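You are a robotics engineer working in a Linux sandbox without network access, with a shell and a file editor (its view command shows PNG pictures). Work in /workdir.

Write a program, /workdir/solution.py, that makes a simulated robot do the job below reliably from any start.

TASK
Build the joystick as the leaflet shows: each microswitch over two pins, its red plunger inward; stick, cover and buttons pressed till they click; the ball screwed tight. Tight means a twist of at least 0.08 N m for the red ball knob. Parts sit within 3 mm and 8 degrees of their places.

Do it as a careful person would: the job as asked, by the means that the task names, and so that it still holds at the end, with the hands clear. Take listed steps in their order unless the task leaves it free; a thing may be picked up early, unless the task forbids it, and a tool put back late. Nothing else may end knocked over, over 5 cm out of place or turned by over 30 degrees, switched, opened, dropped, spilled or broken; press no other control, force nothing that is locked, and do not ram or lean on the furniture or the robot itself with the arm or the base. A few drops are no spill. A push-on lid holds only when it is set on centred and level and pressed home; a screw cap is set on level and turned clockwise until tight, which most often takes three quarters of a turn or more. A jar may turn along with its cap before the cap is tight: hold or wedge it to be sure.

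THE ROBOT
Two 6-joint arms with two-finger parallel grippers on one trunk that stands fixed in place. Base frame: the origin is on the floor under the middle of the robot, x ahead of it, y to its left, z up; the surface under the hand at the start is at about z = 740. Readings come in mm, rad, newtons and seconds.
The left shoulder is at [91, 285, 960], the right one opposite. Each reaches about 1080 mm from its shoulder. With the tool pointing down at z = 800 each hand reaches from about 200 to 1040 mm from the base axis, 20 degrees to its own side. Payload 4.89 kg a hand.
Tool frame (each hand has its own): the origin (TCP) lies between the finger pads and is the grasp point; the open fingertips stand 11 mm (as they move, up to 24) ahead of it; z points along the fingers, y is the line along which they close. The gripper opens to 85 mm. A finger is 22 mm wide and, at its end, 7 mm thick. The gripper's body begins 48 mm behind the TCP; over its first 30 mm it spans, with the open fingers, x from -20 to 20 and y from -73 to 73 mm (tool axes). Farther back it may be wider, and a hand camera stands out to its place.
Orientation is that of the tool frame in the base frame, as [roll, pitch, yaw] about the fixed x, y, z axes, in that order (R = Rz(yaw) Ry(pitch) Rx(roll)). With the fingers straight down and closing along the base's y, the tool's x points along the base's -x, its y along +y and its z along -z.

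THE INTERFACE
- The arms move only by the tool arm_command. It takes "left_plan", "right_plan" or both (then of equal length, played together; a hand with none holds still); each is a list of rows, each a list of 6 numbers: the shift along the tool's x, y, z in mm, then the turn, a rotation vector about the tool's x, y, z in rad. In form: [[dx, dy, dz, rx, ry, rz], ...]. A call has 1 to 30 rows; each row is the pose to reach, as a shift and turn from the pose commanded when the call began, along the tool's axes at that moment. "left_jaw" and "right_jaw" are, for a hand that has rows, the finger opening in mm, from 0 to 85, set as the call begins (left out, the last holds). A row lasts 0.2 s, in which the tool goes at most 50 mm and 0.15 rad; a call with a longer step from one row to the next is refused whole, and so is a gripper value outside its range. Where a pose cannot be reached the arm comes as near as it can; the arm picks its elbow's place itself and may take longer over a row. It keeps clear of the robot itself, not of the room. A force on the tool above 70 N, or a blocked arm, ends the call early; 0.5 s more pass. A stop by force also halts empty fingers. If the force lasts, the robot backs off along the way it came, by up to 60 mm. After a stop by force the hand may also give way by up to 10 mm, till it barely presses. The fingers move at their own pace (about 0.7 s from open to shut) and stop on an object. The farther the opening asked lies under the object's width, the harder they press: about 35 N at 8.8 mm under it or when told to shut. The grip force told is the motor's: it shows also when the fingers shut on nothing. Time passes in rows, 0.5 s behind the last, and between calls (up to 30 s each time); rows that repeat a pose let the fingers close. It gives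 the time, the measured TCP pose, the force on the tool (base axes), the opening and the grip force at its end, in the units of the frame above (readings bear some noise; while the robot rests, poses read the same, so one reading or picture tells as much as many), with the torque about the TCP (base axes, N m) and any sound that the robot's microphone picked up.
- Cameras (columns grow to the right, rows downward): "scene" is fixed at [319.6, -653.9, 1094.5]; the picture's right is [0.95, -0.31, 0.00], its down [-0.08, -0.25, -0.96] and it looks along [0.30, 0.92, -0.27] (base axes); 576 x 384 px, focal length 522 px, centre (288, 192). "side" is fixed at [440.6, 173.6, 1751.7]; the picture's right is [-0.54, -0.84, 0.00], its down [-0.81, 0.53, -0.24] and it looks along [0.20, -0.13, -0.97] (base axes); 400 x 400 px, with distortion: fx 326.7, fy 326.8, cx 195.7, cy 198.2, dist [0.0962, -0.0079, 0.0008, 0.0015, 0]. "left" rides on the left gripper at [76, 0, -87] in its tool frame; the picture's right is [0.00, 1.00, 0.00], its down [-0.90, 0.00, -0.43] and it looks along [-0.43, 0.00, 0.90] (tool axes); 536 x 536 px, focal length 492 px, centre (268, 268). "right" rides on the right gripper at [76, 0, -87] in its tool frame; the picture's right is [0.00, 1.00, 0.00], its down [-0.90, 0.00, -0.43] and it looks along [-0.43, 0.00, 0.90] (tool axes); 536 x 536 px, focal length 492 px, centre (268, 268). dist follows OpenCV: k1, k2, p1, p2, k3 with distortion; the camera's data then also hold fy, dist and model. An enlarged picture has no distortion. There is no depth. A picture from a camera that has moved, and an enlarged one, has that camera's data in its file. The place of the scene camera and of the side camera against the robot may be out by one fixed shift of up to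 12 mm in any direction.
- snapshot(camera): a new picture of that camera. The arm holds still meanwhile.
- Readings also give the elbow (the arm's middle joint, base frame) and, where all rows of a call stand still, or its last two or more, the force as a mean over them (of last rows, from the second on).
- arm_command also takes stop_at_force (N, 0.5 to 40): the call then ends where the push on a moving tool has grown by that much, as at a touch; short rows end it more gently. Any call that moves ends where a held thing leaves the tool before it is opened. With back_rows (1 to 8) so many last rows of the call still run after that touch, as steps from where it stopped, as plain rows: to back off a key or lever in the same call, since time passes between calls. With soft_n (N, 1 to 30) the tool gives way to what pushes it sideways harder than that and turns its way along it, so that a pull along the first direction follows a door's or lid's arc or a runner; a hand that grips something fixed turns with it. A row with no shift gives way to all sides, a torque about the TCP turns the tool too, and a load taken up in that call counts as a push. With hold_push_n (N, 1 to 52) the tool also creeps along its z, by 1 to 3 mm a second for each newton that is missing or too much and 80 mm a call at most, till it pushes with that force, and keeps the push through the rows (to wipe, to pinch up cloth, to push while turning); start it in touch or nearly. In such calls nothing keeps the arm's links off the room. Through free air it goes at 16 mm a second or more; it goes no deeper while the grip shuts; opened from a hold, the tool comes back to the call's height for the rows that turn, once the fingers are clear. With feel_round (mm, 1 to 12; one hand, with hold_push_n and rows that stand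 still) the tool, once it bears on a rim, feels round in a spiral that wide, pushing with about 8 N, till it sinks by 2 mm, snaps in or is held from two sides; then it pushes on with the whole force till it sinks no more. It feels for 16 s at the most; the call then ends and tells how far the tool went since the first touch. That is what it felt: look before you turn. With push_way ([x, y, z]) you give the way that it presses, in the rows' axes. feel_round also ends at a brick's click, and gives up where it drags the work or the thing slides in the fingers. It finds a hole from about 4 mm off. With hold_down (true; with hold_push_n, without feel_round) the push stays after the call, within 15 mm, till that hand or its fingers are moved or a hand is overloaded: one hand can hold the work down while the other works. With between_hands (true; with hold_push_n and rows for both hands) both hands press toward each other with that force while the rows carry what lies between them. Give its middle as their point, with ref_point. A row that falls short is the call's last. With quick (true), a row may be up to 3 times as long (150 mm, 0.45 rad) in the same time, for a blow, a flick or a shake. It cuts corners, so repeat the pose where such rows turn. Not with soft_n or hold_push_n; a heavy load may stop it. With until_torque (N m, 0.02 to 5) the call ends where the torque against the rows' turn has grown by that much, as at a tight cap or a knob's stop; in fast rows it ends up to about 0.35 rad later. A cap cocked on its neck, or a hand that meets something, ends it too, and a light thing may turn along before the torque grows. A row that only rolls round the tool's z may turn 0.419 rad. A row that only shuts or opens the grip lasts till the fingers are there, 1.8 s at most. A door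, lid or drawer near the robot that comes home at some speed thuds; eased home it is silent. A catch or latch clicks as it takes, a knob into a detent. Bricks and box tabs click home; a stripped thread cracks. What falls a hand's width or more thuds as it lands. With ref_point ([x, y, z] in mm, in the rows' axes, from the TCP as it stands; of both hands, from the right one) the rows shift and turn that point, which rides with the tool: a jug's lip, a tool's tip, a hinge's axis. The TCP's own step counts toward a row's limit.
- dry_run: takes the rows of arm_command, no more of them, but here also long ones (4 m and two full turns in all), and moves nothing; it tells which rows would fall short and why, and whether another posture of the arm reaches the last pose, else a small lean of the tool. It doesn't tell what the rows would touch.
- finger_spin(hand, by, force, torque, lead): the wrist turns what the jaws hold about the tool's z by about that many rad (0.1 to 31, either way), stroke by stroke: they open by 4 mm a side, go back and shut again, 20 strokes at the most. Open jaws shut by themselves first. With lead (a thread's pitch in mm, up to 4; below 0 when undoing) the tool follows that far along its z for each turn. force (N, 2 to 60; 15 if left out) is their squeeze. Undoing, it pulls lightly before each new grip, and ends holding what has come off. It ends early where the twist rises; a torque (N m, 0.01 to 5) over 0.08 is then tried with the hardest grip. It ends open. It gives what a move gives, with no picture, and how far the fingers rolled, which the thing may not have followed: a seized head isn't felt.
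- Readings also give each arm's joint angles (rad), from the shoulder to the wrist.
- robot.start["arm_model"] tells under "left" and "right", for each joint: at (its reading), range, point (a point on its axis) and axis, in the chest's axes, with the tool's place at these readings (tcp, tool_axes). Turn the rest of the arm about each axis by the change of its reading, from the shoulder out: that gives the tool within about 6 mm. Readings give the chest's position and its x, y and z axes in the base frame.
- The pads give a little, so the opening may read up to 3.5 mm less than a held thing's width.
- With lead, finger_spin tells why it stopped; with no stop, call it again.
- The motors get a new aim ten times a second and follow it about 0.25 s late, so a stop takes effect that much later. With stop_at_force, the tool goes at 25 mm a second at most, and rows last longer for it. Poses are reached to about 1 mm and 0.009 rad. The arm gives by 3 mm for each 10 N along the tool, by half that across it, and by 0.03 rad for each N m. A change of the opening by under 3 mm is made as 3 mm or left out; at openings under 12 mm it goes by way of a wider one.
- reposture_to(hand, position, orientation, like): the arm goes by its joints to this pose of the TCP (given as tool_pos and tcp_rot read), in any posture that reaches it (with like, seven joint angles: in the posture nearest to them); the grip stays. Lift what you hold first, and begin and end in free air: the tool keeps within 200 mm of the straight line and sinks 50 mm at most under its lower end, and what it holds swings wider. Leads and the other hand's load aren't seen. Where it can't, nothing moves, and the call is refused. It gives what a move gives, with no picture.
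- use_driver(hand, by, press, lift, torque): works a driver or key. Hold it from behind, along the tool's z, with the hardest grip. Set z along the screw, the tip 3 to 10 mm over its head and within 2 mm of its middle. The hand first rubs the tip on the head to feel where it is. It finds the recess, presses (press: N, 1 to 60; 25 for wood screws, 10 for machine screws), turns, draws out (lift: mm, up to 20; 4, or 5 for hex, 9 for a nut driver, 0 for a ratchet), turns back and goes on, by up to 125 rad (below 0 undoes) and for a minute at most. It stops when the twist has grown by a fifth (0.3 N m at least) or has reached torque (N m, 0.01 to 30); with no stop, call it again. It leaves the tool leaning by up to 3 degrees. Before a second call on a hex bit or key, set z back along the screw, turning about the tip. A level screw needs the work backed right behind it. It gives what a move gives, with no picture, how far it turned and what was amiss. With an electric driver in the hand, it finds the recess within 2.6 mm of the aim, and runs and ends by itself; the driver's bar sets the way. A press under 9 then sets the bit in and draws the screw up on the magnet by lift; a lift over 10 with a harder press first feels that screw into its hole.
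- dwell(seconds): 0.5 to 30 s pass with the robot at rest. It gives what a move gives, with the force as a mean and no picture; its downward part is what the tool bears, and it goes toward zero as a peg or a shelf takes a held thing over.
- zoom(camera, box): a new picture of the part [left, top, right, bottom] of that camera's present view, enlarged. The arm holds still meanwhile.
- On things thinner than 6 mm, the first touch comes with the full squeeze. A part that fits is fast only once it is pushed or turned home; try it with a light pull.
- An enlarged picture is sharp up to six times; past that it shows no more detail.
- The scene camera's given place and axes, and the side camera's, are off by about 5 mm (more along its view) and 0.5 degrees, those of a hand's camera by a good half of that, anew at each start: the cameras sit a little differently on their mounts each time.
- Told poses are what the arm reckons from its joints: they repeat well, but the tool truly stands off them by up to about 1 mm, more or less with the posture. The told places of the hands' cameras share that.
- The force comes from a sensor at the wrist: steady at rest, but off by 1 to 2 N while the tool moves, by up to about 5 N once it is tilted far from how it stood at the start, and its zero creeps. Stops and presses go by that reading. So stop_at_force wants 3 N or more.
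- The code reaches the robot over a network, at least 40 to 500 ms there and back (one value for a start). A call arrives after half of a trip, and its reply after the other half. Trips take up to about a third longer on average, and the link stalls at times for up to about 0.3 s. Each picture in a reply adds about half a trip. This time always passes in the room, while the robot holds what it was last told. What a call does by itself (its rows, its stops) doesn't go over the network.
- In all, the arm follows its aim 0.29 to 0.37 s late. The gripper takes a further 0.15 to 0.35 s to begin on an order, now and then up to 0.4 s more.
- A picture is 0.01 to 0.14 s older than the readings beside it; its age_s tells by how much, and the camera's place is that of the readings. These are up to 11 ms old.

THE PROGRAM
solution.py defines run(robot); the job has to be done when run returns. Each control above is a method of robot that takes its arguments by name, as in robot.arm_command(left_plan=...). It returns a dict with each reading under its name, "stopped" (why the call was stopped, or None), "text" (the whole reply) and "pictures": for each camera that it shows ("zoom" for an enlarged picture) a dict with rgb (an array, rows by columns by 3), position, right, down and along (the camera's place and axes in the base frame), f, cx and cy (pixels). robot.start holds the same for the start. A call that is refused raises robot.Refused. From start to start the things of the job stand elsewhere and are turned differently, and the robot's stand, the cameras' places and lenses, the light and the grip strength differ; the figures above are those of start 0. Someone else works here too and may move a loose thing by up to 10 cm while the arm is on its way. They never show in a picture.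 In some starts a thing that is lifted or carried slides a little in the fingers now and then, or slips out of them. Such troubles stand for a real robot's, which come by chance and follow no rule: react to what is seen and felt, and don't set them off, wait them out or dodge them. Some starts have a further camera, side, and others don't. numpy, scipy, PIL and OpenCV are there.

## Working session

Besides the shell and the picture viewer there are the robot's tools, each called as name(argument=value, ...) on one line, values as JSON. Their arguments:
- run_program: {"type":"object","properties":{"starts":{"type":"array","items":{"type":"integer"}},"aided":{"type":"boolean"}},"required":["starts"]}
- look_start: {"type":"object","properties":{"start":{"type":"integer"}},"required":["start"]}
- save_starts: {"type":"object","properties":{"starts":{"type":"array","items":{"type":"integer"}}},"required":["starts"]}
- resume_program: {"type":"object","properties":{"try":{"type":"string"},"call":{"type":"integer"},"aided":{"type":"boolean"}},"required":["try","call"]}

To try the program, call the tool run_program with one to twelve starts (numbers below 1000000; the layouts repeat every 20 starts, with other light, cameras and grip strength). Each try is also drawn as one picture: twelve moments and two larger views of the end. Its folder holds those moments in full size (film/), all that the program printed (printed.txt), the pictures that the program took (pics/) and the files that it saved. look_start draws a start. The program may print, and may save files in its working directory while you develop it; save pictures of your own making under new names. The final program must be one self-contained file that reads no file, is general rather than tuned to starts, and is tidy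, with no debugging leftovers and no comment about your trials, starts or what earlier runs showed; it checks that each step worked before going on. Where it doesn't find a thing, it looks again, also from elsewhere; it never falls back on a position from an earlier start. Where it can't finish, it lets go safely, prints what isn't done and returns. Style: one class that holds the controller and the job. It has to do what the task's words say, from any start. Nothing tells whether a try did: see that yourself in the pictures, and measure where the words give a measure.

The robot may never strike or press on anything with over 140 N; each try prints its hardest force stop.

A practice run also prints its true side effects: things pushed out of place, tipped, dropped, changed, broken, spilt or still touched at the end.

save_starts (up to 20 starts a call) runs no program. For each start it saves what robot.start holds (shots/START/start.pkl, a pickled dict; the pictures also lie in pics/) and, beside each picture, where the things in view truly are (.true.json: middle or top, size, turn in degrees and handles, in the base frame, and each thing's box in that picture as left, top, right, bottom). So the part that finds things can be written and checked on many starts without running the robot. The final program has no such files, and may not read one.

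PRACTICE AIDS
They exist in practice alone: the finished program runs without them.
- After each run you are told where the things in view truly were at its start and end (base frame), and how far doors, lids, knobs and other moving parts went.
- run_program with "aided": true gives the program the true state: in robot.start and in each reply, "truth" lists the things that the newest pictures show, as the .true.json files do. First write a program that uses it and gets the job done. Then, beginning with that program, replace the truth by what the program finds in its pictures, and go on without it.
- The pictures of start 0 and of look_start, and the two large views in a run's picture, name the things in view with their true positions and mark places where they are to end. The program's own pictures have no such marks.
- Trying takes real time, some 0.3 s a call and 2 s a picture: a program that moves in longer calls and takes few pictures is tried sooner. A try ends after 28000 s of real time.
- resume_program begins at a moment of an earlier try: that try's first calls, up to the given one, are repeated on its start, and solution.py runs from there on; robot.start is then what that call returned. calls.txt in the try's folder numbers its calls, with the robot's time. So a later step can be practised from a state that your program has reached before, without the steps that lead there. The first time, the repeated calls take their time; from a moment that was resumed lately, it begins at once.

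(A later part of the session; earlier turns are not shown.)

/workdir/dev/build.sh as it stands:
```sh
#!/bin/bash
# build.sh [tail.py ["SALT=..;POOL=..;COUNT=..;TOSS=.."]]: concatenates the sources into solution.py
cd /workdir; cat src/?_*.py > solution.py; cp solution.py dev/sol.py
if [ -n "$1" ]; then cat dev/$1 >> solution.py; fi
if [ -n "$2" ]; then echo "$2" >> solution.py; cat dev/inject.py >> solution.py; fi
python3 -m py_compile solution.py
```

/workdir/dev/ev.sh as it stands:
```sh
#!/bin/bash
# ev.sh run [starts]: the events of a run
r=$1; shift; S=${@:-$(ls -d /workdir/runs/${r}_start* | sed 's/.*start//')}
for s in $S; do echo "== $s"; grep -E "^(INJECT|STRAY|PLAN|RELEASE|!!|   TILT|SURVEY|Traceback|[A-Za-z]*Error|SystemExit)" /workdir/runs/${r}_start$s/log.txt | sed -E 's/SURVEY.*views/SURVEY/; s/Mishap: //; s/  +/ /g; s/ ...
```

```bash
cd /workdir; cat dev/inject.py; dev/build.sh tail.py "SALT=1;POOL=[4];COUNT=1;TOSS=0.35"
```

```text
class Inject(Dev):
    """Lets parts fall on purpose, to exercise the recovery."""
    def __init__(self, robot):
        super().__init__(robot)
        self.rng = np.random.default_rng(int(abs(robot.start["left_tool_pos"][0] * 10 + robot.start["right_tool_pos"][1] * 10)) + SALT)
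        self.todo = set(self.rng.choice(POOL, COUNT, replace=False).tolist()); self.arm = False
    def hover(self, seat):
        n = len(self.built)
        if n not in self.todo: return super().hover(seat)
        self.todo.remove(n); w = self.held.width; kind = self.held.kind
        if kind not in ("plate", "cover") and self.rng.random() < TOSS:
            pitch = self.rng.uniform(1.0, 1.25); goal = self.free_place(pitch, 50.0); self.carry_to(goal)
            self.lower(TABLE + self.rng.uniform(35, 60), 4.0); self.set_jaw(w + 14); log("INJECT toss", kind)
            self.move(self.aim[self.hand] @ frame(z=-40)); self.set_jaw(w - 10); self.check_hold()
        self.arm = True
        return super().hover(seat)
    def move(self, goal, step=40.0, rest=0, **options):
        if not (self.arm and rest == 2 and self.held): return super().move(goal, step, rest, **options)
        self.arm = False; w = self.held.width
        poses = path(self.hand, self.aim[self.hand], goal, step); k = int(self.rng.integers(len(poses))) if self.rng.random() < 0.6 else len(poses) - 1
        if k > 2: self.follow({self.hand: poses[:k - 2]})
        self.follow({self.hand: poses[max(0, k - 2):k + 1]}, jaw=w + 8); log("INJECT slip", self.held.kind, k, len(poses))
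        self.set_jaw(w - 10)
        return False
_CLASS[0] = Inject
```

run_program(starts=[49,42,44,46,47,48], aided=true)

```text
start 49: the program ran to its end; ended at 2266 s after 782 calls; force stops 0; side effects: none; picture: runs/022_start49/film.png
truly, at the start (base frame, mm): joystick base middle [537.0, 70.0, 761.0], turned -90.0 degrees; microswitch middle [446.0, -137.0, 745.0], turned 111.0 degrees; microswitch middle [431.0, -238.0, 745.0], turned 13.0 degrees; microswitch middle [367.0, 133.0, 745.0], turned 79.0 degrees; microswitch middle [642.0, -18.0, 745.0], turned -74.0 degrees; yellow gate plate middle [648.0, 106.0, 744.0], turned -97.0 degrees; white dust washer middle [616.0, -157.0, 746.0], turned -21.0 degrees; steel stick middle [639.0, 197.0, 778.0], turned -1.0 degrees; joystick cover middle [434.0, 256.0, 764.0], turned -97.0 degrees; red fire button middle [415.0, 85.0, 755.0], turned 9.0 degrees; red fire button middle [694.0, -31.0, 755.0], turned -67.0 degrees; red ball knob middle [460.0, -47.0, 758.0], turned -4.0 degrees; pink stick holder middle [563.0, -64.0, 747.0], turned -90.0 degrees; black memory pack middle [525.0, -295.0, 753.0], turned -4.0 degrees; white mailer left inner wall middle [495.0, -391.0, 741.0], turned to 0.0 degrees (shut 90.0, open 0.0); joystick leaflet middle [858.0, 91.0, 873.0], turned -91.0 degrees
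truly, at the end (base frame, mm): joystick base middle [537.0, 70.0, 761.0], turned -90.0 degrees; microswitch middle [545.0, 90.0, 766.0], turned -178.0 degrees; microswitch middle [526.0, 50.0, 766.0], turned -1.0 degrees; microswitch middle [555.0, 60.0, 766.0], turned 90.0 degrees; microswitch middle [515.0, 79.0, 766.0], turned -90.0 degrees; yellow gate plate middle [649.0, 106.0, 744.0], turned -98.0 degrees; white dust washer middle [616.0, -157.0, 746.0], turned -21.0 degrees; steel stick middle [620.0, 130.0, 748.0], turned -6.0 degrees; joystick cover middle [434.0, 256.0, 764.0], turned -97.0 degrees; red fire button middle [415.0, 85.0, 755.0], turned 9.0 degrees; red fire button middle [694.0, -31.0, 755.0], turned -67.0 degrees; red ball knob middle [460.0, -47.0, 758.0], turned -4.0 degrees; pink stick holder middle [563.0, -64.0, 747.0], turned -90.0 degrees; white mailer left front ear middle [413.0, -455.0, 741.0], turned to -0.0 degrees (shut 90.0, open 0.0); white mailer left outer wall middle [495.0, -450.0, 741.0], turned to -0.0 degrees (shut 90.0, open 0.0); white mailer left wall top middle [495.0, -420.0, 741.0], turned to 0.0 degrees (shut 90.0, open 0.0)
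truly, parts that move: white mailer left inner wall turns from 90 (shut) to 0 (open) degrees: 0 at the start, 0 to 0 on the way, 0 at the end; white mailer left front ear turns from 90 (shut) to 0 (open) degrees: -0 at the start, -0 to -0 on the way, -0 at the end; white mailer left outer wall turns from 90 (shut) to 0 (open) degrees: -0 at the start, -0 to -0 on the way, -0 at the end; white mailer left wall top turns from 90 (shut) to 0 (open) degrees: 0 at the start, 0 to 0 on the way, 0 at the end; white mailer front wall turns from 90 (shut) to 0 (open) degrees: 0 at the start, 0 to 0 on the way, 0 at the end; white mailer left lid wing turns from 90 (shut) to 0 (open) degrees: 0 at the start, 0 to 0 on the way, 0 at the end; white mailer left back ear turns from 90 (shut) to 0 (open) degrees: 0 at the start, 0 to 0 on the way, 0 at the end
106 Mishap: the stick slipped out.
219 Mishap: a part does not stay upright.
330 Mishap: a part does not stay upright.
442 Mishap: a part does not stay upright.
554 Mishap: a part does not stay upright.
665 Mishap: a part does not stay upright.
781 Mishap: a part does not stay upright.
782 Not built in: stick, plate, cover, button, button, washer, ball
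782 built 4 calls 782 t 2265.6 wall 2028 MB 520

start 42: the program ran to its end; ended at 1322 s after 380 calls; force stops 0; side effects: none; picture: runs/022_start42/film.png
truly, at the start (base frame, mm): joystick base middle [538.0, 21.0, 761.0], turned -171.0 degrees; microswitch middle [562.0, -211.0, 745.0], turned 179.0 degrees; microswitch middle [403.0, -270.0, 745.0], turned -34.0 degrees; microswitch middle [699.0, -2.0, 745.0], turned 58.0 degrees; microswitch middle [636.0, -306.0, 745.0], turned 37.0 degrees; yellow gate plate middle [691.0, -175.0, 744.0], turned 86.0 degrees; white dust washer middle [584.0, 157.0, 746.0], turned 137.0 degrees; steel stick middle [480.0, -229.0, 778.0], turned -27.0 degrees; joystick cover middle [476.0, 179.0, 764.0], turned -89.0 degrees; red fire button middle [695.0, 172.0, 755.0], turned 16.0 degrees; red fire button middle [771.0, 239.0, 755.0], turned 33.0 degrees; red ball knob middle [660.0, -75.0, 758.0], turned -45.0 degrees; pink stick holder middle [613.0, -164.0, 747.0], turned -90.0 degrees; black memory pack middle [575.0, -395.0, 753.0], turned -4.0 degrees; joystick leaflet middle [923.0, -41.0, 873.0], turned -79.0 degrees; white mailer left inner wall middle [545.0, -491.0, 741.0], turned to 0.0 degrees (shut 90.0, open 0.0)
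truly, at the end (base frame, mm): joystick base middle [538.0, 21.0, 761.0], turned -171.0 degrees; microswitch middle [544.0, 44.0, 766.0], turned -171.0 degrees; microswitch middle [532.0, 2.0, 766.0], turned 8.0 degrees; microswitch middle [516.0, 29.0, 766.0], turned -81.0 degrees; microswitch middle [559.0, 16.0, 766.0], turned 99.0 degrees; yellow gate plate middle [691.0, -175.0, 744.0], turned 86.0 degrees; white dust washer middle [584.0, 157.0, 746.0], turned 137.0 degrees; steel stick middle [524.0, -50.0, 760.0], turned 109.0 degrees; joystick cover middle [476.0, 179.0, 764.0], turned -89.0 degrees; red fire button middle [695.0, 172.0, 755.0], turned 16.0 degrees; red fire button middle [771.0, 239.0, 755.0], turned 33.0 degrees; red ball knob middle [660.0, -75.0, 758.0], turned -45.0 degrees; white mailer left front ear middle [463.0, -555.0, 741.0], turned to -0.0 degrees (shut 90.0, open 0.0); white mailer left outer wall middle [545.0, -550.0, 741.0], turned to -0.0 degrees (shut 90.0, open 0.0); white mailer left wall top middle [545.0, -520.0, 741.0], turned to 0.0 degrees (shut 90.0, open 0.0); white mailer left inner wall middle [545.0, -491.0, 741.0], turned to 0.0 degrees (shut 90.0, open 0.0)
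truly, parts that move: white mailer left inner wall turns from 90 (shut) to 0 (open) degrees: 0 at the start, 0 to 0 on the way, 0 at the end; white mailer left wall top turns from 90 (shut) to 0 (open) degrees: 0 at the start, 0 to 0 on the way, 0 at the end; white mailer left outer wall turns from 90 (shut) to 0 (open) degrees: -0 at the start, -0 to -0 on the way, -0 at the end; white mailer left lid wing turns from 90 (shut) to 0 (open) degrees: 0 at the start, 0 to 0 on the way, 0 at the end; white mailer left back ear turns from 90 (shut) to 0 (open) degrees: 0 at the start, 0 to 0 on the way, 0 at the end; white mailer left front ear turns from 90 (shut) to 0 (open) degrees: -0 at the start, -0 to -0 on the way, -0 at the end
89 Mishap: the switch is not where it was.
127 Mishap: the stick slipped out.
170 Mishap: no stick is to be seen.
211 Mishap: no stick is to be seen.
253 Mishap: no stick is to be seen.
295 Mishap: no stick is to be seen.
337 Mishap: no stick is to be seen.
379 Mishap: no stick is to be seen.
380 Not built in: stick, plate, cover, button, button, washer, ball
380 built 4 calls 380 t 1321.9 wall 1527 MB 514

start 44: the program ran to its end; ended at 1095 s after 381 calls; force stops 0; side effects: none; picture: runs/022_start44/film.png
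truly, at the start (base frame, mm): joystick base middle [504.0, 52.0, 761.0], turned 96.0 degrees; microswitch middle [522.0, -133.0, 745.0], turned -121.0 degrees; microswitch middle [393.0, -105.0, 745.0], turned 83.0 degrees; microswitch middle [383.0, -212.0, 745.0], turned -76.0 degrees; microswitch middle [402.0, 206.0, 745.0], turned 5.0 degrees; yellow gate plate middle [655.0, 128.0, 744.0], turned -73.0 degrees; white dust washer middle [460.0, -181.0, 746.0], turned 120.0 degrees; steel stick middle [401.0, 11.0, 778.0], turned 105.0 degrees; joystick cover middle [539.0, 289.0, 764.0], turned 79.0 degrees; red fire button middle [585.0, -132.0, 755.0], turned -111.0 degrees; red fire button middle [551.0, 172.0, 755.0], turned 61.0 degrees; red ball knob middle [478.0, -62.0, 758.0], turned 161.0 degrees; black memory pack middle [525.0, -295.0, 753.0], turned -4.0 degrees; white mailer left inner wall middle [495.0, -391.0, 741.0], turned to 0.0 degrees (shut 90.0, open 0.0); white mailer left wall top middle [495.0, -420.0, 741.0], turned to 0.0 degrees (shut 90.0, open 0.0); white mailer left outer wall middle [495.0, -450.0, 741.0], turned to -0.0 degrees (shut 90.0, open 0.0)
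truly, at the end (base frame, mm): joystick base middle [422.0, 182.0, 761.0], turned 117.0 degrees; microswitch middle [423.0, 205.0, 766.0], turned -153.0 degrees; microswitch middle [425.0, 162.0, 766.0], turned 27.0 degrees; microswitch middle [446.0, 183.0, 766.0], turned 117.0 degrees; microswitch middle [402.0, 182.0, 766.0], turned -63.0 degrees; yellow gate plate middle [417.0, 187.0, 782.0], turned 75.0 degrees; white dust washer middle [460.0, -181.0, 746.0], turned 120.0 degrees; steel stick middle [416.0, 186.0, 798.0], turned 119.0 degrees; joystick cover middle [539.0, 290.0, 764.0], turned 79.0 degrees; red fire button middle [585.0, -132.0, 755.0], turned -111.0 degrees; red fire button middle [551.0, 172.0, 755.0], turned 61.0 degrees; red ball knob middle [478.0, -62.0, 758.0], turned 161.0 degrees; white mailer left front ear middle [413.0, -455.0, 741.0], turned to -0.0 degrees (shut 90.0, open 0.0); white mailer left outer wall middle [495.0, -450.0, 741.0], turned to -0.0 degrees (shut 90.0, open 0.0); white mailer left wall top middle [495.0, -420.0, 741.0], turned to 0.0 degrees (shut 90.0, open 0.0); white mailer front wall middle [412.0, -570.0, 741.0], turned to 0.0 degrees (shut 90.0, open 0.0)
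truly, parts that move: white mailer left inner wall turns from 90 (shut) to 0 (open) degrees: 0 at the start, 0 to 0 on the way, 0 at the end; white mailer left wall top turns from 90 (shut) to 0 (open) degrees: 0 at the start, 0 to 0 on the way, 0 at the end; white mailer left outer wall turns from 90 (shut) to 0 (open) degrees: -0 at the start, -0 to -0 on the way, -0 at the end; white mailer left front ear turns from 90 (shut) to 0 (open) degrees: -0 at the start, -0 to -0 on the way, -0 at the end; white mailer front wall turns from 90 (shut) to 0 (open) degrees: 0 at the start, 0 to 0 on the way, 0 at the end; white mailer left lid wing turns from 90 (shut) to 0 (open) degrees: 0 at the start, 0 to 0 on the way, 0 at the end; white mailer left back ear turns from 90 (shut) to 0 (open) degrees: 0 at the start, 0 to 0 on the way, 0 at the end
113 Mishap: the stick slipped out.
201 Mishap: the plate slipped out.
240 Mishap: the plate is not where it was put.
268 Mishap: no plate is to be seen.
296 Mishap: no plate is to be seen.
324 Mishap: no plate is to be seen.
352 Mishap: no plate is to be seen.
380 Mishap: no plate is to be seen.
381 Not built in: plate, cover, button, button, washer, ball
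381 built 5 calls 381 t 1094.7 wall 1181 MB 514

start 46: the program ran to its end; ended at 1063 s after 377 calls; force stops 0; side effects: none; picture: runs/022_start46/film.png
truly, at the start (base frame, mm): joystick base middle [640.0, -7.0, 761.0], turned 89.0 degrees; microswitch middle [505.0, -143.0, 745.0], turned 95.0 degrees; microswitch middle [565.0, -311.0, 745.0], turned -39.0 degrees; microswitch middle [475.0, -57.0, 745.0], turned 54.0 degrees; microswitch middle [500.0, 29.0, 745.0], turned 24.0 degrees; yellow gate plate middle [746.0, 1.0, 744.0], turned -91.0 degrees; white dust washer middle [721.0, -256.0, 746.0], turned -77.0 degrees; steel stick middle [591.0, -228.0, 778.0], turned -4.0 degrees; joystick cover middle [578.0, 175.0, 764.0], turned 174.0 degrees; red fire button middle [801.0, 136.0, 755.0], turned -30.0 degrees; red fire button middle [876.0, 154.0, 755.0], turned 52.0 degrees; red ball knob middle [518.0, -256.0, 758.0], turned 177.0 degrees; pink stick holder middle [663.0, -164.0, 747.0], turned -90.0 degrees; black memory pack middle [625.0, -395.0, 753.0], turned -4.0 degrees; joystick leaflet middle [912.0, -150.0, 873.0], turned -84.0 degrees; white mailer left inner wall middle [595.0, -491.0, 741.0], turned to 0.0 degrees (shut 90.0, open 0.0)
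truly, at the end (base frame, mm): joystick base middle [640.0, -8.0, 761.0], turned 89.0 degrees; microswitch middle [652.0, 11.0, 766.0], turned 179.0 degrees; microswitch middle [633.0, -28.0, 766.0], turned -2.0 degrees; microswitch middle [662.0, -18.0, 766.0], turned 91.0 degrees; microswitch middle [622.0, 1.0, 766.0], turned -91.0 degrees; yellow gate plate middle [642.0, -8.0, 775.0], turned -91.0 degrees; white dust washer middle [642.0, -9.0, 806.0], turned -48.0 degrees; steel stick middle [642.0, -8.0, 791.0], turned -94.0 degrees; joystick cover middle [642.0, -8.0, 776.0], turned 89.0 degrees; red fire button middle [604.0, -56.0, 785.0], turned -46.0 degrees; red fire button middle [605.0, 40.0, 785.0], turned 21.0 degrees; red ball knob middle [642.0, -8.0, 837.0], turned -157.0 degrees; pink stick holder middle [664.0, -166.0, 747.0], turned -88.0 degrees; joystick leaflet middle [912.0, -150.0, 873.0], turned -84.0 degrees; black memory pack middle [625.0, -395.0, 753.0], turned -4.0 degrees
truly, parts that move: white mailer left inner wall turns from 90 (shut) to 0 (open) degrees: 0 at the start, 0 to 0 on the way, 0 at the end; white mailer left front ear turns from 90 (shut) to 0 (open) degrees: -0 at the start, -0 to -0 on the way, -0 at the end; white mailer left wall top turns from 90 (shut) to 0 (open) degrees: 0 at the start, 0 to 0 on the way, 0 at the end; white mailer left outer wall turns from 90 (shut) to 0 (open) degrees: -0 at the start, -0 to -0 on the way, -0 at the end; white mailer left lid wing turns from 90 (shut) to 0 (open) degrees: 0 at the start, 0 to 0 on the way, 0 at the end; white mailer left back ear turns from 90 (shut) to 0 (open) degrees: 0 at the start, 0 to 0 on the way, 0 at the end; white mailer tuck flap turns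 from 90 (shut) to 0 (open) degrees: -0 at the start, -0 to -0 on the way, -0 at the end; white mailer lid turns from 90 (shut) to 0 (open) degrees: -0 at the start, -0 to -0 on the way, -0 at the end
103 Mishap: the stick slipped out.
156 Mishap: no stick is to be seen.
377 built 11 calls 377 t 1062.5 wall 1099 MB 520

start 47: the program ran to its end; ended at 907 s after 391 calls; force stops 0; side effects: none; picture: runs/022_start47/film.png
truly, at the start (base frame, mm): joystick base middle [610.0, 110.0, 761.0], turned -90.0 degrees; microswitch middle [504.0, 120.0, 745.0], turned -110.0 degrees; microswitch middle [559.0, -169.0, 745.0], turned -32.0 degrees; microswitch middle [483.0, 231.0, 745.0], turned -102.0 degrees; microswitch middle [728.0, -27.0, 745.0], turned 55.0 degrees; yellow gate plate middle [764.0, 104.0, 744.0], turned -84.0 degrees; white dust washer middle [543.0, -109.0, 746.0], turned 91.0 degrees; steel stick middle [783.0, -112.0, 778.0], turned -150.0 degrees; joystick cover middle [657.0, 405.0, 764.0], turned 141.0 degrees; red fire button middle [569.0, 251.0, 755.0], turned 150.0 degrees; red fire button middle [811.0, 334.0, 755.0], turned 180.0 degrees; red ball knob middle [698.0, -103.0, 758.0], turned -135.0 degrees; black memory pack middle [625.0, -245.0, 753.0], turned -4.0 degrees; pink stick holder middle [663.0, -14.0, 747.0], turned -90.0 degrees; white mailer left inner wall middle [595.0, -341.0, 741.0], turned to 0.0 degrees (shut 90.0, open 0.0); white mailer left wall top middle [595.0, -370.0, 741.0], turned to 0.0 degrees (shut 90.0, open 0.0)
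truly, at the end (base frame, mm): joystick base middle [609.0, 109.0, 761.0], turned -93.0 degrees; microswitch middle [587.0, 120.0, 766.0], turned -93.0 degrees; microswitch middle [596.0, 90.0, 766.0], turned -4.0 degrees; microswitch middle [618.0, 128.0, 766.0], turned 177.0 degrees; microswitch middle [626.0, 98.0, 766.0], turned 88.0 degrees; yellow gate plate middle [607.0, 109.0, 775.0], turned -92.0 degrees; white dust washer middle [606.0, 109.0, 806.0], turned 103.0 degrees; steel stick middle [607.0, 109.0, 791.0], turned -7.0 degrees; joystick cover middle [607.0, 109.0, 776.0], turned -93.0 degrees; red fire button middle [642.0, 59.0, 785.0], turned 132.0 degrees; red fire button middle [647.0, 155.0, 785.0], turned 162.0 degrees; red ball knob middle [607.0, 109.0, 837.0], turned -126.0 degrees; pink stick holder middle [663.0, -14.0, 747.0], turned -90.0 degrees; joystick leaflet middle [969.0, 133.0, 873.0], turned -98.0 degrees; black memory pack middle [625.0, -245.0, 753.0], turned -4.0 degrees
truly, parts that move: white mailer left inner wall turns from 90 (shut) to 0 (open) degrees: 0 at the start, 0 to 0 on the way, 0 at the end; white mailer left wall top turns from 90 (shut) to 0 (open) degrees: 0 at the start, 0 to 0 on the way, 0 at the end; white mailer front wall turns from 90 (shut) to 0 (open) degrees: 0 at the start, 0 to 0 on the way, 0 at the end; white mailer left front ear turns from 90 (shut) to 0 (open) degrees: -0 at the start, -0 to -0 on the way, -0 at the end; white mailer left outer wall turns from 90 (shut) to 0 (open) degrees: -0 at the start, -0 to -0 on the way, -0 at the end; white mailer right front ear turns from 90 (shut) to 0 (open) degrees: -0 at the start, -0 to -0 on the way, -0 at the end; white mailer left back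 ear turns from 90 (shut) to 0 (open) degrees: 0 at the start, 0 to 0 on the way, 0 at the end; white mailer left lid wing turns from 90 (shut) to 0 (open) degrees: 0 at the start, 0 to 0 on the way, 0 at the end
88 Mishap: the switch is not where it was.
123 Mishap: the stick slipped out.
199 Mishap: the plate slipped out.
230 Mishap: the plate slipped out.
391 built 11 calls 391 t 907.4 wall 896 MB 472

start 48: the program ran to its end; ended at 793 s after 316 calls; force stops 0; side effects: none; picture: runs/022_start48/film.png
truly, at the start (base frame, mm): joystick base middle [615.0, 70.0, 761.0], turned -86.0 degrees; microswitch middle [488.0, -128.0, 745.0], turned 65.0 degrees; microswitch middle [422.0, -123.0, 745.0], turned 80.0 degrees; microswitch middle [443.0, -55.0, 745.0], turned 82.0 degrees; microswitch middle [747.0, -72.0, 745.0], turned -27.0 degrees; yellow gate plate middle [692.0, 220.0, 744.0], turned -149.0 degrees; white dust washer middle [592.0, -154.0, 746.0], turned 74.0 degrees; steel stick middle [740.0, -25.0, 778.0], turned -68.0 degrees; joystick cover middle [501.0, 273.0, 764.0], turned 158.0 degrees; red fire button middle [491.0, 151.0, 755.0], turned 106.0 degrees; red fire button middle [682.0, 355.0, 755.0], turned 22.0 degrees; red ball knob middle [729.0, 55.0, 758.0], turned 13.0 degrees; black memory pack middle [575.0, -295.0, 753.0], turned -4.0 degrees; white mailer left inner wall middle [545.0, -391.0, 741.0], turned to 0.0 degrees (shut 90.0, open 0.0); white mailer left wall top middle [545.0, -420.0, 741.0], turned to 0.0 degrees (shut 90.0, open 0.0); white mailer left outer wall middle [545.0, -450.0, 741.0], turned to -0.0 degrees (shut 90.0, open 0.0)
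truly, at the end (base frame, mm): joystick base middle [616.0, 70.0, 761.0], turned -86.0 degrees; microswitch middle [634.0, 62.0, 766.0], turned 94.0 degrees; microswitch middle [622.0, 90.0, 766.0], turned -176.0 degrees; microswitch middle [593.0, 78.0, 766.0], turned -87.0 degrees; microswitch middle [606.0, 49.0, 766.0], turned 4.0 degrees; yellow gate plate middle [613.0, 70.0, 775.0], turned 93.0 degrees; white dust washer middle [614.0, 70.0, 806.0], turned 94.0 degrees; steel stick middle [614.0, 70.0, 791.0], turned 90.0 degrees; joystick cover middle [614.0, 70.0, 776.0], turned -86.0 degrees; red fire button middle [648.0, 120.0, 785.0], turned 109.0 degrees; red fire button middle [655.0, 24.0, 785.0], turned -4.0 degrees; red ball knob middle [614.0, 70.0, 837.0], turned -30.0 degrees; pink stick holder middle [613.0, -64.0, 747.0], turned -90.0 degrees; white mailer left front ear middle [463.0, -455.0, 741.0], turned to -0.0 degrees (shut 90.0, open 0.0); white mailer front wall middle [462.0, -570.0, 741.0], turned to 0.0 degrees (shut 90.0, open 0.0); white mailer left outer wall middle [545.0, -450.0, 741.0], turned to -0.0 degrees (shut 90.0, open 0.0)
truly, parts that move: white mailer left inner wall turns from 90 (shut) to 0 (open) degrees: 0 at the start, 0 to 0 on the way, 0 at the end; white mailer left wall top turns from 90 (shut) to 0 (open) degrees: 0 at the start, 0 to 0 on the way, 0 at the end; white mailer left outer wall turns from 90 (shut) to 0 (open) degrees: -0 at the start, -0 to -0 on the way, -0 at the end; white mailer left front ear turns from 90 (shut) to 0 (open) degrees: -0 at the start, -0 to -0 on the way, -0 at the end; white mailer front wall turns from 90 (shut) to 0 (open) degrees: 0 at the start, 0 to 0 on the way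, 0 at the end; white mailer left lid wing turns from 90 (shut) to 0 (open) degrees: 0 at the start, 0 to 0 on the way, 0 at the end; white mailer left back ear turns from 90 (shut) to 0 (open) degrees: 0 at the start, 0 to 0 on the way, 0 at the end
110 Mishap: the stick slipped out.
316 built 11 calls 316 t 792.6 wall 766 MB 467
```

```bash
cd /workdir; N=60 dev/ev.sh 022 49 42 44 | uniq | cut -c1-200 | head -150
```

```text
== 49
SURVEY 2 missing {}
INJECT slip stick 2 5
!! the stick slipped out.
 TILT steel stick [620.0, 130.0, 748.0] 96
SURVEY 10 missing {stick: 1}
STRAY 125 stick [616 138 754] 15s -> [620 130.6 748.1] lean 97 sup 0.72
PLAN stick lean 97 None
PLAN drag stick (array([620., 127., 785]), array([-11., 79., 0])) 0s
STRAY 136 stick [620 127 748] 10s -> [619.9 130.5 747.6] lean 97 sup 0.75
PLAN stick lean 97 None
PLAN drag stick (array([620., 127., 785]), array([-12., 79., 0])) 0s
STRAY 146 stick [620 127 747] 56s -> [620.1 130.6 747.4] lean 98 sup 0.70
PLAN stick lean 98 None
PLAN drag stick (array([620., 127., 784]), array([-12., 79., 0])) 0s
STRAY 156 stick [620 127 747] 6s -> [619.9 130.8 747.4] lean 98 sup 0.73
PLAN stick lean 98 None
PLAN drag stick (array([620., 127., 785]), array([-12., 79., 0])) 0s
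STRAY 169 stick [620 127 747] 9s -> [619.8 130.6 747.8] lean 97 sup 0.74
PLAN stick lean 97 None
PLAN drag stick (array([619., 127., 785]), array([-12., 79., 0])) 0s
STRAY 181 stick [619 127 747] 6s -> [620 130.8 747.4] lean 98 sup 0.74
PLAN stick lean 98 None
PLAN drag stick (array([620., 127., 784]), array([-12., 79., 0])) 0s
STRAY 192 stick [620 127 747] 38s -> [619.9 130.4 748 ] lean 96 sup 0.72
PLAN stick lean 96 None
PLAN drag stick (array([620., 127., 785]), array([-30., 79., 0])) 0s
STRAY 203 stick [620 127 748] 8s -> [620 130.6 747.8] lean 96 sup 0.75
PLAN stick lean 96 None
PLAN drag stick (array([620., 127., 784]), array([-12., 79., 0])) 0s
STRAY 215 stick [620 127 747] 4s -> [619.8 130.6 747.8] lean 97 sup 0.75
!! a part does not stay upright.
SURVEY 10 missing {stick: 1}
STRAY 237 stick [616 138 754] 32s -> [619.9 130.6 747.6] lean 98 sup 0.69
PLAN stick lean 98 None
PLAN drag stick (array([620., 127., 785]), array([-12., 79., 0])) 0s
STRAY 248 stick [620 127 747] 34s -> [619.9 130.6 747.4] lean 98 sup 0.71
PLAN stick lean 98 None
PLAN drag stick (array([620., 127., 785]), array([-12., 79., 0])) 0s
STRAY 259 stick [620 127 747] 6s -> [620 130.6 747.6] lean 98 sup 0.75
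PLAN stick lean 98 None
PLAN drag stick (array([620., 127., 785]), array([-12., 79., 0])) 0s
STRAY 270 stick [620 127 747] 4s -> [619.9 130.3 748.1] lean 96 sup 0.74
PLAN stick lean 96 None
PLAN drag stick (array([619., 127., 785]), array([-12., 79., 0])) 0s
STRAY 281 stick [619 127 748] 6s -> [619.9 130.5 747.7] lean 97 sup 0.74
PLAN stick lean 97 None
PLAN drag stick (array([619., 127., 785]), array([-11., 79., 0])) 0s
STRAY 292 stick [619 127 747] 30s -> [619.9 130.8 747.4] lean 97 sup 0.68
PLAN stick lean 97 None
PLAN drag stick (array([620., 128., 784]), array([-12., 79., 0])) 0s
STRAY 303 stick [620 128 747] 5s -> [620.3 130.6 747.2] lean 98 sup 0.71
PLAN stick lean 98 None
PLAN drag stick (array([620., 127., 784]), array([-12., 79., 0])) 0s
STRAY 314 stick [620 127 747] 5s -> [620.1 130.5 748 ] lean 97 sup 0.76
PLAN stick lean 97 None
PLAN drag stick (array([620., 127., 785]), array([-12., 79., 0])) 0s
STRAY 326 stick [620 127 748] 36s -> [619.9 130.9 747.5] lean 97 sup 0.69
!! a part does not stay upright.
SURVEY 10 missing {stick: 1}
STRAY 348 stick [616 138 754] 8s -> [620 130.9 747.8] lean 98 sup 0.71
== 42
SURVEY 4 missing {}
!! the switch is not where it was.
SURVEY 2 missing {}
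INJECT slip stick 6 7
!! the stick slipped out.
 TILT steel stick [524.0, -50.0, 760.0] 68
SURVEY 10 missing {stick: 1}
STRAY 146 stick [ 574 -492 754] 54s -> [ 576.1 -546.6 754.1] lean 109 sup 0.00
STRAY 152 stick [ 898 -228 754] 25s -> [ 917.8 -214 747.5] lean 95 sup 0.00
STRAY 159 stick [806 128 754] 28s -> [841.5 75.9 756.7] lean 110 sup 0.00
STRAY 166 stick [ 512 -516 754] 19s -> [ 475.3 -563.4 754 ] lean 109 sup 0.00
!! no stick is to be seen.
SURVEY 10 missing {stick: 1}
STRAY 188 stick [ 574 -492 754] 25s -> [ 580 -544.6 757.2] lean 112 sup 0.00
STRAY 194 stick [ 898 -228 754] 34s -> [ 916.3 -214.7 747.2] lean 96 sup 0.00
STRAY 200 stick [ 512 -516 754] 32s -> [ 543.2 -572.7 750.8] lean 96 sup 0.00
STRAY 207 stick [804 130 754] 26s -> [842.1 78.9 755.1] lean 108 sup 0.00
!! no stick is to be seen.
SURVEY 10 missing {stick: 1}
STRAY 229 stick [ 574 -492 754] 23s -> [ 576.8 -545.4 755.2] lean 111 sup 0.00
STRAY 235 stick [ 898 -228 754] 23s -> [ 916.5 -207.8 746.6] lean 97 sup 0.00
STRAY 242 stick [806 128 754] 24s -> [850.3 78 750.2] lean 102 sup 0.00
STRAY 249 stick [ 512 -516 754] 21s -> [ 522.7 -571.3 749.1] lean 102 sup 0.00
!! no stick is to be seen.
SURVEY 10 missing {stick: 1}
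STRAY 271 stick [ 574 -490 754] 32s -> [ 590.7 -539.8 756 ] lean 107 sup 0.00
STRAY 278 stick [806 128 754] 33s -> [851.4 76.4 749.6] lean 99 sup 0.00
STRAY 285 stick [ 898 -228 754] 35s -> [ 918 -213.5 745.8] lean 95 sup 0.00
STRAY 291 stick [ 512 -516 754] 28s -> [ 546.8 -571.6 749.3] lean 100 sup 0.00
!! no stick is to be seen.
SURVEY 10 missing {stick: 1}
STRAY 313 stick [ 572 -492 754] 24s -> [ 594.6 -544.7 750.9] lean 105 sup 0.00
STRAY 320 stick [806 126 754] 21s -> [842.8 72.1 755.4] lean 105 sup 0.00
STRAY 327 stick [ 898 -228 754] 29s -> [ 917.4 -214.3 747 ] lean 97 sup 0.00
STRAY 333 stick [ 512 -516 754] 19s -> [ 546 -573.3 750.8] lean 96 sup 0.00
!! no stick is to be seen.
SURVEY 10 missing {stick: 1}
STRAY 355 stick [ 574 -492 754] 26s -> [ 562 -552.1 757.3] lean 115 sup 0.00
STRAY 361 stick [ 898 -230 754] 20s -> [ 915.4 -215.5 747.7] lean 95 sup 0.00
STRAY 368 stick [806 128 754] 26s -> [850.4 78.1 750.7] lean 97 sup 0.00
STRAY 375 stick [ 512 -518 754] 24s -> [ 537 -568.7 751.7] lean 102 sup 0.00
!! no stick is to be seen.
!! Not built in: stick, plate, cover, button, button, washer, ball
!! built 4 calls 380 t 1321.9 wall 1527 MB 514
== 44
SURVEY 4 missing {}
INJECT slip stick 1 3
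!! the stick slipped out.
 TILT steel stick [405.0, 37.0, 748.0] 96
SURVEY 10 missing {stick: 1, button: 1}
STRAY 132 stick [388 46 754] 9s -> [404.5 37.9 747.7] lean 97 sup 0.82
STRAY 138 button [470 38 760] 53s -> [511.8 -9.1 802.6] lean 136 sup 0.00
STRAY 145 button [ 585 -132 758] 6s -> [ 584.4 -131.9 755 ] lean 0 sup 0.96
PLAN stick lean 97 (right, 10, 12, tilt 27)
RELEASE stick lean 0 tool 70 [ 392 -125 792]
STRAY 163 stick [ 395 -103 782] 7s -> [ 395.9 -101.8 778.2] lean 0 sup 0.97
!! the plate slipped out.
 TILT yellow gate plate [507.0, 53.0, 781.0] 7
SURVEY 10 missing {plate: 1}
STRAY 220 plate [508 76 765] 8s -> [506.4 53.5 781 ] lean 7 sup 0.99
PLAN plate lean 7 (left, 40, 12, tilt 3)
RELEASE plate lean 5 tool 0 [416 218 848]
 TILT yellow gate plate [417.0, 187.0, 782.0] 12
 TILT steel stick [416.0, 186.0, 798.0] 12
STRAY 236 plate [411 186 830] 30s -> [419.5 190.2 767.7] lean 22 sup 0.00
!! the plate is not where it was put.
SURVEY 10 missing {plate: 1}
STRAY 258 plate [412 168 744] 23s -> [418 184.2 768.4] lean 22 sup 0.00
STRAY 264 plate [426 222 744] 26s -> [419.2 190.1 767.5] lean 21 sup 0.00
!! no plate is to be seen.
SURVEY 10 missing {plate: 1}
STRAY 286 plate [412 168 744] 17s -> [418.2 184.5 768.9] lean 22 sup 0.00
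STRAY 292 plate [426 222 744] 17s -> [419.4 189.9 767.7] lean 21 sup 0.00
!! no plate is to be seen.
SURVEY 10 missing {plate: 1}
STRAY 314 plate [412 168 744] 20s -> [418 184.2 768.5] lean 22 sup 0.00
STRAY 320 plate [426 222 744] 24s -> [419.3 190 767.7] lean 21 sup 0.00
!! no plate is to be seen.
SURVEY 10 missing {plate: 1}
STRAY 342 plate [412 168 744] 34s -> [417.8 184.3 768.7] lean 22 sup 0.00
STRAY 348 plate [426 222 744] 29s -> [419 189.8 767.6] lean 21 sup 0.00
!! no plate is to be seen.
SURVEY 10 missing {plate: 1}
STRAY 370 plate [412 168 744] 25s -> [418 184.3 768.9] lean 22 sup 0.00
STRAY 376 plate [426 222 744] 24s -> [419 190.1 767.9] lean 22 sup 0.00
!! no plate is to be seen.
!! Not built in: plate, cover, button, button, washer, ball
!! built 5 calls 381 t 1094.7 wall 1181 MB 514
```

```bash
cd /workdir; awk '/^-- fetch \[.plate/{f=1} f' runs/022_start44/log.txt | cut -c1-240 | head -90
```

```text
-- fetch ['plate'] wall 438
187 t440 r arm 16  pos [448.3, -479.7, 1002.9] y-0 tilt0 err [-1.7, 0.3, 2.9] F [-0.4, 0.1, 0.4] Tz 0.01 gap 60.4  
188 t443 l arm 13 {'left_jaw': 52.0} pos [656.8, 128.7, 871.1] y-73 tilt0 err [2.0, 0.3, 1.1] F [0.2, 0.1, 0.5] Tz 0.0 gap 52.4  
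   fit 189 plate 1  [-0.49 -1.45 0.13 | -0.000 -0.000 0.028] sup 0.97
190 t445 l arm 1 {'left_jaw': 52.0} pos [656.3, 128.4, 870.8] y-73 tilt0 err [2.0, 0.1, 0.8] F [0.6, 0.1, 0.5] Tz -0.01 gap 52.4  
191 t447 l arm 6  pos [656.3, 129.2, 780.3] y-73 tilt0 err [2.0, 0.9, 1.5] F [0.5, -0.3, 0.5] Tz 0.0 gap 52.4  
   fit 192 plate 1  [-0.22 -0.07 0.11 | 0.000 -0.000 0.002] sup 1.00
193 t449 l arm 2  pos [654.9, 128.2, 780.2] y-73 tilt0 err [2.1, 0.8, 1.4] F [0.6, -0.5, 0.6] Tz 0.0 gap 52.4  
194 t451 l arm 5 {'stop_at_force': 6.0} pos [655.2, 127.9, 765.7] y-73 tilt0 err [2.4, 0.5, 0.9] F [0.2, -0.5, 0.7] Tz 0.0 gap 52.4  
195 t452 l arm 1 {'left_jaw': 30.0} pos [655.1, 127.9, 765.8] y-73 tilt0 err [2.3, 0.5, 1.0] F [0.1, -0.8, 1.2] Tz 0.0 gap 40.0  
196 t454 l arm 5  pos [654.8, 128.1, 865.6] y-73 tilt0 err [2.0, 0.7, 1.0] F [0.6, -0.2, -0.4] Tz -0.01 gap 40.0  
197 t457 l arm 7  pos [506.1, 52.4, 865.4] y-84 tilt0 err [1.7, 0.4, 0.8] F [0.7, 0.1, 0.0] Tz -0.01 gap 40.0  
   fit 198 plate 1 held [-0.15 -0.09 0.18 | -0.000 -0.001 0.001] sup 0.97
   fit 198 base 6  [0.59 -0.04 0.22 | -0.000 0.000 0.001] sup 0.88
-- insert [] wall 473
199 t459 l arm 2  pos [505.2, 52.4, 865.0] y-84 tilt0 err [2.1, 0.1, 0.4] F [0.8, 0.1, -0.1] Tz -0.01 gap 40.0  
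200 t461 l arm 14 {'stop_at_force': 6.0} pos [505.5, 53.0, 834.6] y-84 tilt0 err [2.4, 0.7, 23.6] F [0.6, -0.4, 0.8] Tz 0.0 gap 30.4 stopped in row 9 (left hand): the held thing left the tool; the commanded pose is now the measured one 
201 t463 l arm 2  pos [504.3, 52.6, 834.5] y-84 tilt0 err [2.0, 0.5, -0.1] F [0.6, -0.3, 0.7] Tz 0.0 gap 30.4  
!! Mishap: the plate slipped out.
202 t464 l arm 1  pos [504.5, 52.3, 870.0] y-84 tilt0 err [2.2, 0.2, 0.0] F [0.4, -0.3, -0.4] Tz 0.0 gap 30.4  
203 t468 l arm 15 {'left_jaw': 85.0, 'right_jaw': 85.0} pos [578.8, 199.4, 1142.6] y0 tilt15 err [1.6, 1.2, -0.2] F [-0.3, 0.0, 0.1] Tz 0.0 gap 85.2  
   TILT yellow gate plate [507.0, 53.0, 781.0] 7
206 t475 r arm 7 {'left_jaw': 85.0, 'right_jaw': 85.0} pos [450.3, -132.7, 1029.1] y-0 tilt15 err [-0.3, 0.3, -0.2] F [-0.3, -0.2, 1.0] Tz -0.01 gap 85.2  
209 t481 r arm 9 {'left_jaw': 85.0, 'right_jaw': 85.0} pos [720.2, -133.0, 1028.7] y-0 tilt15 err [-0.4, -0.0, -0.6] F [-0.4, 0.5, 0.1] Tz 0.01 gap 85.2  
212 t487 r arm 11 {'left_jaw': 85.0, 'right_jaw': 85.0} pos [460.3, -332.9, 1029.1] y-0 tilt15 err [-0.3, 0.1, -0.2] F [0.2, 0.5, 0.4] Tz 0.0 gap 85.2  
215 t493 r arm 9 {'left_jaw': 85.0, 'right_jaw': 85.0} pos [720.2, -332.2, 1028.6] y-0 tilt15 err [-0.4, 0.8, -0.7] F [-1.2, 0.0, 0.6] Tz -0.01 gap 85.2  
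SURVEY base [504.73  53.44] 96 [('washer', [460.0, -181.0], 1.0), ('holder', [563.0, -64.0], 1.0), ('ball', [479.0, -62.0], 1.0), ('cover', [538.0, 289.0], 0.98), ('button', [551.0, 172.0], 0.81), ('button', [586.0, -132.0], 0.8), ('pack', 
218 t499 r arm 10  pos [449.8, -479.1, 1000.0] y0 tilt0 err [-0.2, 0.9, 0.0] F [-0.3, 0.0, 1.1] Tz 0.02 gap 85.2  
219 t504 l arm 18 {'left_jaw': 85.0} pos [523.2, 114.2, 890.2] y-109 tilt0 err [1.7, 0.6, 0.2] F [0.7, 0.2, 0.1] Tz -0.01 gap 85.2  
221 t508 l arm 13 {'left_jaw': 85.0} pos [473.7, 92.3, 890.1] y-24 tilt0 err [2.3, 0.1, 0.1] F [0.9, -0.5, -0.1] Tz -0.01 gap 85.2  
223 t512 l arm 13 {'left_jaw': 85.0} pos [491.6, 40.7, 890.0] y62 tilt0 err [2.3, 0.0, 0.0] F [0.4, 0.2, 0.1] Tz 0.0 gap 85.2  
STRAY 220 plate [508.  76. 765.] 8s -> [506.4  53.5 781. ] lean 7 sup 0.99
-- fetch ['plate'] wall 535
-- shift [] wall 535
PLAN plate lean 7 ('left', 40, 12, 'tilt 3')
225 t522 l arm 21 {'left_jaw': 52.0} pos [513.4, 26.2, 870.0] y-82 tilt3 err [2.4, 0.3, 0.0] F [0.2, -0.2, 0.4] Tz -0.01 gap 52.0  
226 t524 l arm 5  pos [513.2, 24.8, 829.0] y-82 tilt3 err [2.2, 0.7, 0.0] F [0.5, -0.2, 0.9] Tz 0.0 gap 52.0  
227 t525 l arm 2  pos [511.5, 24.0, 829.3] y-82 tilt3 err [2.2, 0.5, 0.3] F [0.4, 0.0, 0.8] Tz -0.01 gap 52.0  
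228 t528 l arm 11 {'stop_at_force': 6.0} pos [512.0, 23.0, 799.4] y-82 tilt3 err [2.7, 0.8, 0.4] F [0.5, 0.3, 0.7] Tz 0.0 gap 52.0  
229 t530 l arm 1 {'left_jaw': 30.0} pos [512.0, 23.0, 799.5] y-82 tilt3 err [2.7, 0.8, 0.5] F [0.3, -0.2, 0.7] Tz -0.01 gap 40.0  
-- put_down [] wall 543
230 t532 l arm 4  pos [511.6, 23.1, 868.8] y-82 tilt3 err [2.3, 0.9, 0.1] F [0.1, 0.1, -0.6] Tz -0.01 gap 40.0  
231 t538 l arm 23  pos [414.5, 216.8, 868.4] y80 tilt0 err [1.7, -0.5, -0.3] F [1.9, -3.5, -1.9] Tz 0.01 gap 40.0  
232 t540 l arm 25 {'stop_at_force': 6.0} pos [416.4, 217.7, 847.5] y80 tilt0 err [3.6, 0.4, 75.6] F [2.3, -0.2, 0.5] Tz 0.05 gap 40.0 stopped in row 8 (left hand): TOUCH ['heard: pop']
RELEASE plate lean 5 tool 0 [416. 218. 848.]
233 t542 l arm 1 {'left_jaw': 48.0} pos [414.5, 217.5, 846.8] y80 tilt0 err [1.7, 0.2, -0.7] F [0.5, -0.1, -0.2] Tz 0.0 gap 48.4  
234 t544 l arm 5  pos [414.5, 217.6, 871.4] y80 tilt0 err [1.7, 0.3, -0.6] F [0.3, -0.4, 0.1] Tz -0.01 gap 48.4  
235 t550 l arm 25 {'left_jaw': 85.0} pos [420.5, 226.0, 889.7] y-101 tilt0 err [2.0, 0.3, -0.3] F [0.1, -0.1, -0.1] Tz -0.01 gap 85.2  
   TILT yellow gate plate [417.0, 187.0, 782.0] 12
   TILT steel stick [416.0, 186.0, 798.0] 12
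237 t554 l arm 13 {'left_jaw': 85.0} pos [374.1, 196.7, 889.6] y-15 tilt0 err [1.9, -0.2, -0.4] F [0.9, -0.2, 0.2] Tz 0.0 gap 85.2  
239 t558 l arm 13 {'left_jaw': 85.0} pos [399.6, 149.0, 889.7] y71 tilt0 err [2.0, 0.4, -0.3] F [-0.1, 0.3, 0.1] Tz 0.0 gap 85.2  
STRAY 236 plate [411. 186. 830.] 30s -> [419.5 190.2 767.7] lean 22 sup 0.00
!! Mishap: the plate is not where it was put.
241 t579 l arm 13 {'left_jaw': 85.0, 'right_jaw': 85.0} pos [578.9, 199.0, 1142.1] y0 tilt15 err [1.7, 0.8, -0.7] F [-0.2, 0.2, -0.1] Tz 0.01 gap 85.2  
244 t586 r arm 7 {'left_jaw': 85.0, 'right_jaw': 85.0} pos [450.5, -131.8, 1027.6] y0 tilt15 err [-0.1, 1.2, -1.7] F [-0.8, 0.4, 1.3] Tz 0.0 gap 85.2  
247 t593 r arm 9 {'left_jaw': 85.0, 'right_jaw': 85.0} pos [720.3, -132.0, 1027.8] y0 tilt15 err [-0.3, 1.0, -1.5] F [-1.2, 0.4, 0.4] Tz -0.01 gap 85.2  
250 t599 r arm 11 {'left_jaw': 85.0, 'right_jaw': 85.0} pos [460.2, -332.1, 1028.2] y0 tilt15 err [-0.4, 0.9, -1.1] F [-0.6, 1.0, 0.6] Tz 0.01 gap 85.2  
253 t604 r arm 9 {'left_jaw': 85.0, 'right_jaw': 85.0} pos [720.2, -332.4, 1028.6] y0 tilt15 err [-0.4, 0.6, -0.7] F [-0.8, 0.7, 0.3] Tz 0.02 gap 85.2  
SURVEY base [504.73  53.44] 96 [('holder', [563.0, -65.0], 1.0), ('washer', [459.0, -182.0], 1.0), ('ball', [478.0, -62.0], 0.94), ('cover', [539.0, 290.0], 0.93), ('button', [585.0, -132.0], 0.84), ('button', [551.0, 172.0], 0.8), ('pack',
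256 t610 r arm 10  pos [449.8, -479.0, 999.9] y0 tilt0 err [-0.2, 1.0, -0.1] F [-1.0, 0.6, 1.0] Tz 0.01 gap 85.2  
257 t614 l arm 17 {'left_jaw': 85.0} pos [423.4, 207.7, 889.5] y-103 tilt0 err [2.0, 0.8, -0.5] F [1.0, -0.7, -0.2] Tz -0.01 gap 85.2  
259 t618 l arm 13 {'left_jaw': 85.0} pos [375.8, 180.0, 889.4] y-18 tilt0 err [1.9, -0.1, -0.6] F [0.8, -0.1, -0.2] Tz -0.01 gap 85.2  
261 t622 l arm 13 {'left_jaw': 85.0} pos [399.6, 131.0, 889.6] y68 tilt0 err [2.4, 0.2, -0.4] F [0.4, 0.3, 0.1] Tz -0.01 gap 85.2  
STRAY 258 plate [412. 168. 744.] 23s -> [418.  184.2 768.4] lean 22 sup 0.00
263 t645 l arm 23 {'left_jaw': 85.0} pos [431.5, 262.2, 889.3] y-95 tilt0 err [1.6, 0.4, -0.7] F [0.1, -0.9, -0.3] Tz -0.01 gap 85.2  
265 t649 l arm 13 {'left_jaw': 85.0} pos [388.0, 229.1, 889.7] y-9 tilt0 err [1.4, 0.4, -0.3] F [1.2, 0.1, 0.3] Tz -0.01 gap 85.2  
267 t653 l arm 13 {'left_jaw': 85.0} pos [418.6, 183.4, 889.4] y76 tilt0 err [2.1, 0.3, -0.6] F [-0.2, -0.1, -0.1] Tz -0.01 gap 85.2  
STRAY 264 plate [426. 222. 744.] 26s -> [419.2 190.1 767.5] lean 21 sup 0.00
-- fetch ['plate'] wall 717
!! Mishap: no plate is to be seen.
269 t675 l arm 14 {'left_jaw': 85.0, 'right_jaw': 85.0} pos [579.1, 198.8, 1142.1] y0 tilt15 err [1.9, 0.6, -0.7] F [-0.3, 0.3, -0.3] Tz 0.01 gap 85.2  
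272 t683 r arm 7 {'left_jaw': 85.0, 'right_jaw': 85.0} pos [449.8, -132.3, 1027.9] y0 tilt15 err [-0.8, 0.7, -1.4] F [0.1, 0.0, 0.7] Tz -0.03 gap 85.2  
275 t689 r arm 9 {'left_jaw': 85.0, 'right_jaw': 85.0} pos [720.7, -132.1, 1027.5] y0 tilt15 err [0.1, 0.9, -1.8] F [-0.8, 0.3, 0.6] Tz 0.0 gap 85.2  
278 t696 r arm 11 {'left_jaw': 85.0, 'right_jaw': 85.0} pos [460.2, -331.8, 1028.6] y0 tilt15 err [-0.4, 1.2, -0.7] F [-0.3, 1.1, 0.3] Tz 0.02 gap 85.2  
281 t701 r arm 9 {'left_jaw': 85.0, 'right_jaw': 85.0} pos [720.4, -332.0, 1028.1] y0 tilt15 err [-0.2, 1.0, -1.2] F [-0.5, 0.7, 0.1] Tz 0.0 gap 85.2  
SURVEY base [504.73  53.44] 96 [('washer', [460.0, -182.0], 1.0), ('holder', [563.0, -65.0], 1.0), ('ball', [479.0, -63.0], 0.98), ('cover', [539.0, 290.0], 0.93), ('button', [551.0, 172.0], 0.78), ('button', [585.0, -132.0], 0.78), ('pack'
284 t708 r arm 10  pos [449.7, -478.7, 999.9] y0 tilt0 err [-0.3, 1.3, -0.1] F [-0.4, 0.7, 1.9] Tz 0.0 gap 85.2  
285 t712 l arm 17 {'left_jaw': 85.0} pos [423.2, 206.9, 889.2] y-103 tilt0 err [1.8, 0.0, -0.8] F [0.6, 0.1, 0.0] Tz 0.0 gap 85.2  
287 t716 l arm 13 {'left_jaw': 85.0} pos [375.9, 180.1, 889.0] y-18 tilt0 err [2.0, -0.0, -1.0] F [0.4, 0.0, 0.5] Tz -0.01 gap 85.2  
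289 t720 l arm 13 {'left_jaw': 85.0} pos [399.5, 131.0, 889.2] y68 tilt0 err [2.3, 0.2, -0.8] F [0.2, 0.1, -0.4] Tz -0.01 gap 85.2  
STRAY 286 plate [412. 168. 744.] 17s -> [418.2 184.5 768.9] lean 22 sup 0.00
291 t743 l arm 23 {'left_jaw': 85.0} pos [431.7, 262.1, 889.2] y-95 tilt0 err [1.8, 0.3, -0.8] F [-0.2, -0.6, 0.0] Tz -0.01 gap 85.2  
293 t747 l arm 13 {'left_jaw': 85.0} pos [388.4, 229.0, 889.5] y-9 tilt0 err [1.8, 0.3, -0.5] F [0.5, -0.1, -0.1] Tz -0.01 gap 85.2  
295 t751 l arm 13 {'left_jaw': 85.0} pos [418.3, 183.2, 889.4] y77 tilt0 err [1.8, 0.1, -0.6] F [-0.1, 0.0, 0.2] Tz 0.0 gap 85.2  
STRAY 292 plate [426. 222. 744.] 17s -> [419.4 189.9 767.7] lean 21 sup 0.00
-- fetch ['plate'] wall 816
!! Mishap: no plate is to be seen.
297 t772 l arm 14 {'left_jaw': 85.0, 'right_jaw': 85.0} pos [578.5, 198.7, 1142.1] y0 tilt15 err [1.3, 0.5, -0.7] F [-0.1, 0.0, -0.2] Tz -0.01 gap 85.2  
300 t779 r arm 7 {'left_jaw': 85.0, 'right_jaw': 85.0} pos [450.1, -131.7, 1028.5] y0 tilt15 err [-0.5, 1.3, -0.8] F [0.2, 0.2, 0.7] Tz -0.02 gap 85.2  
```

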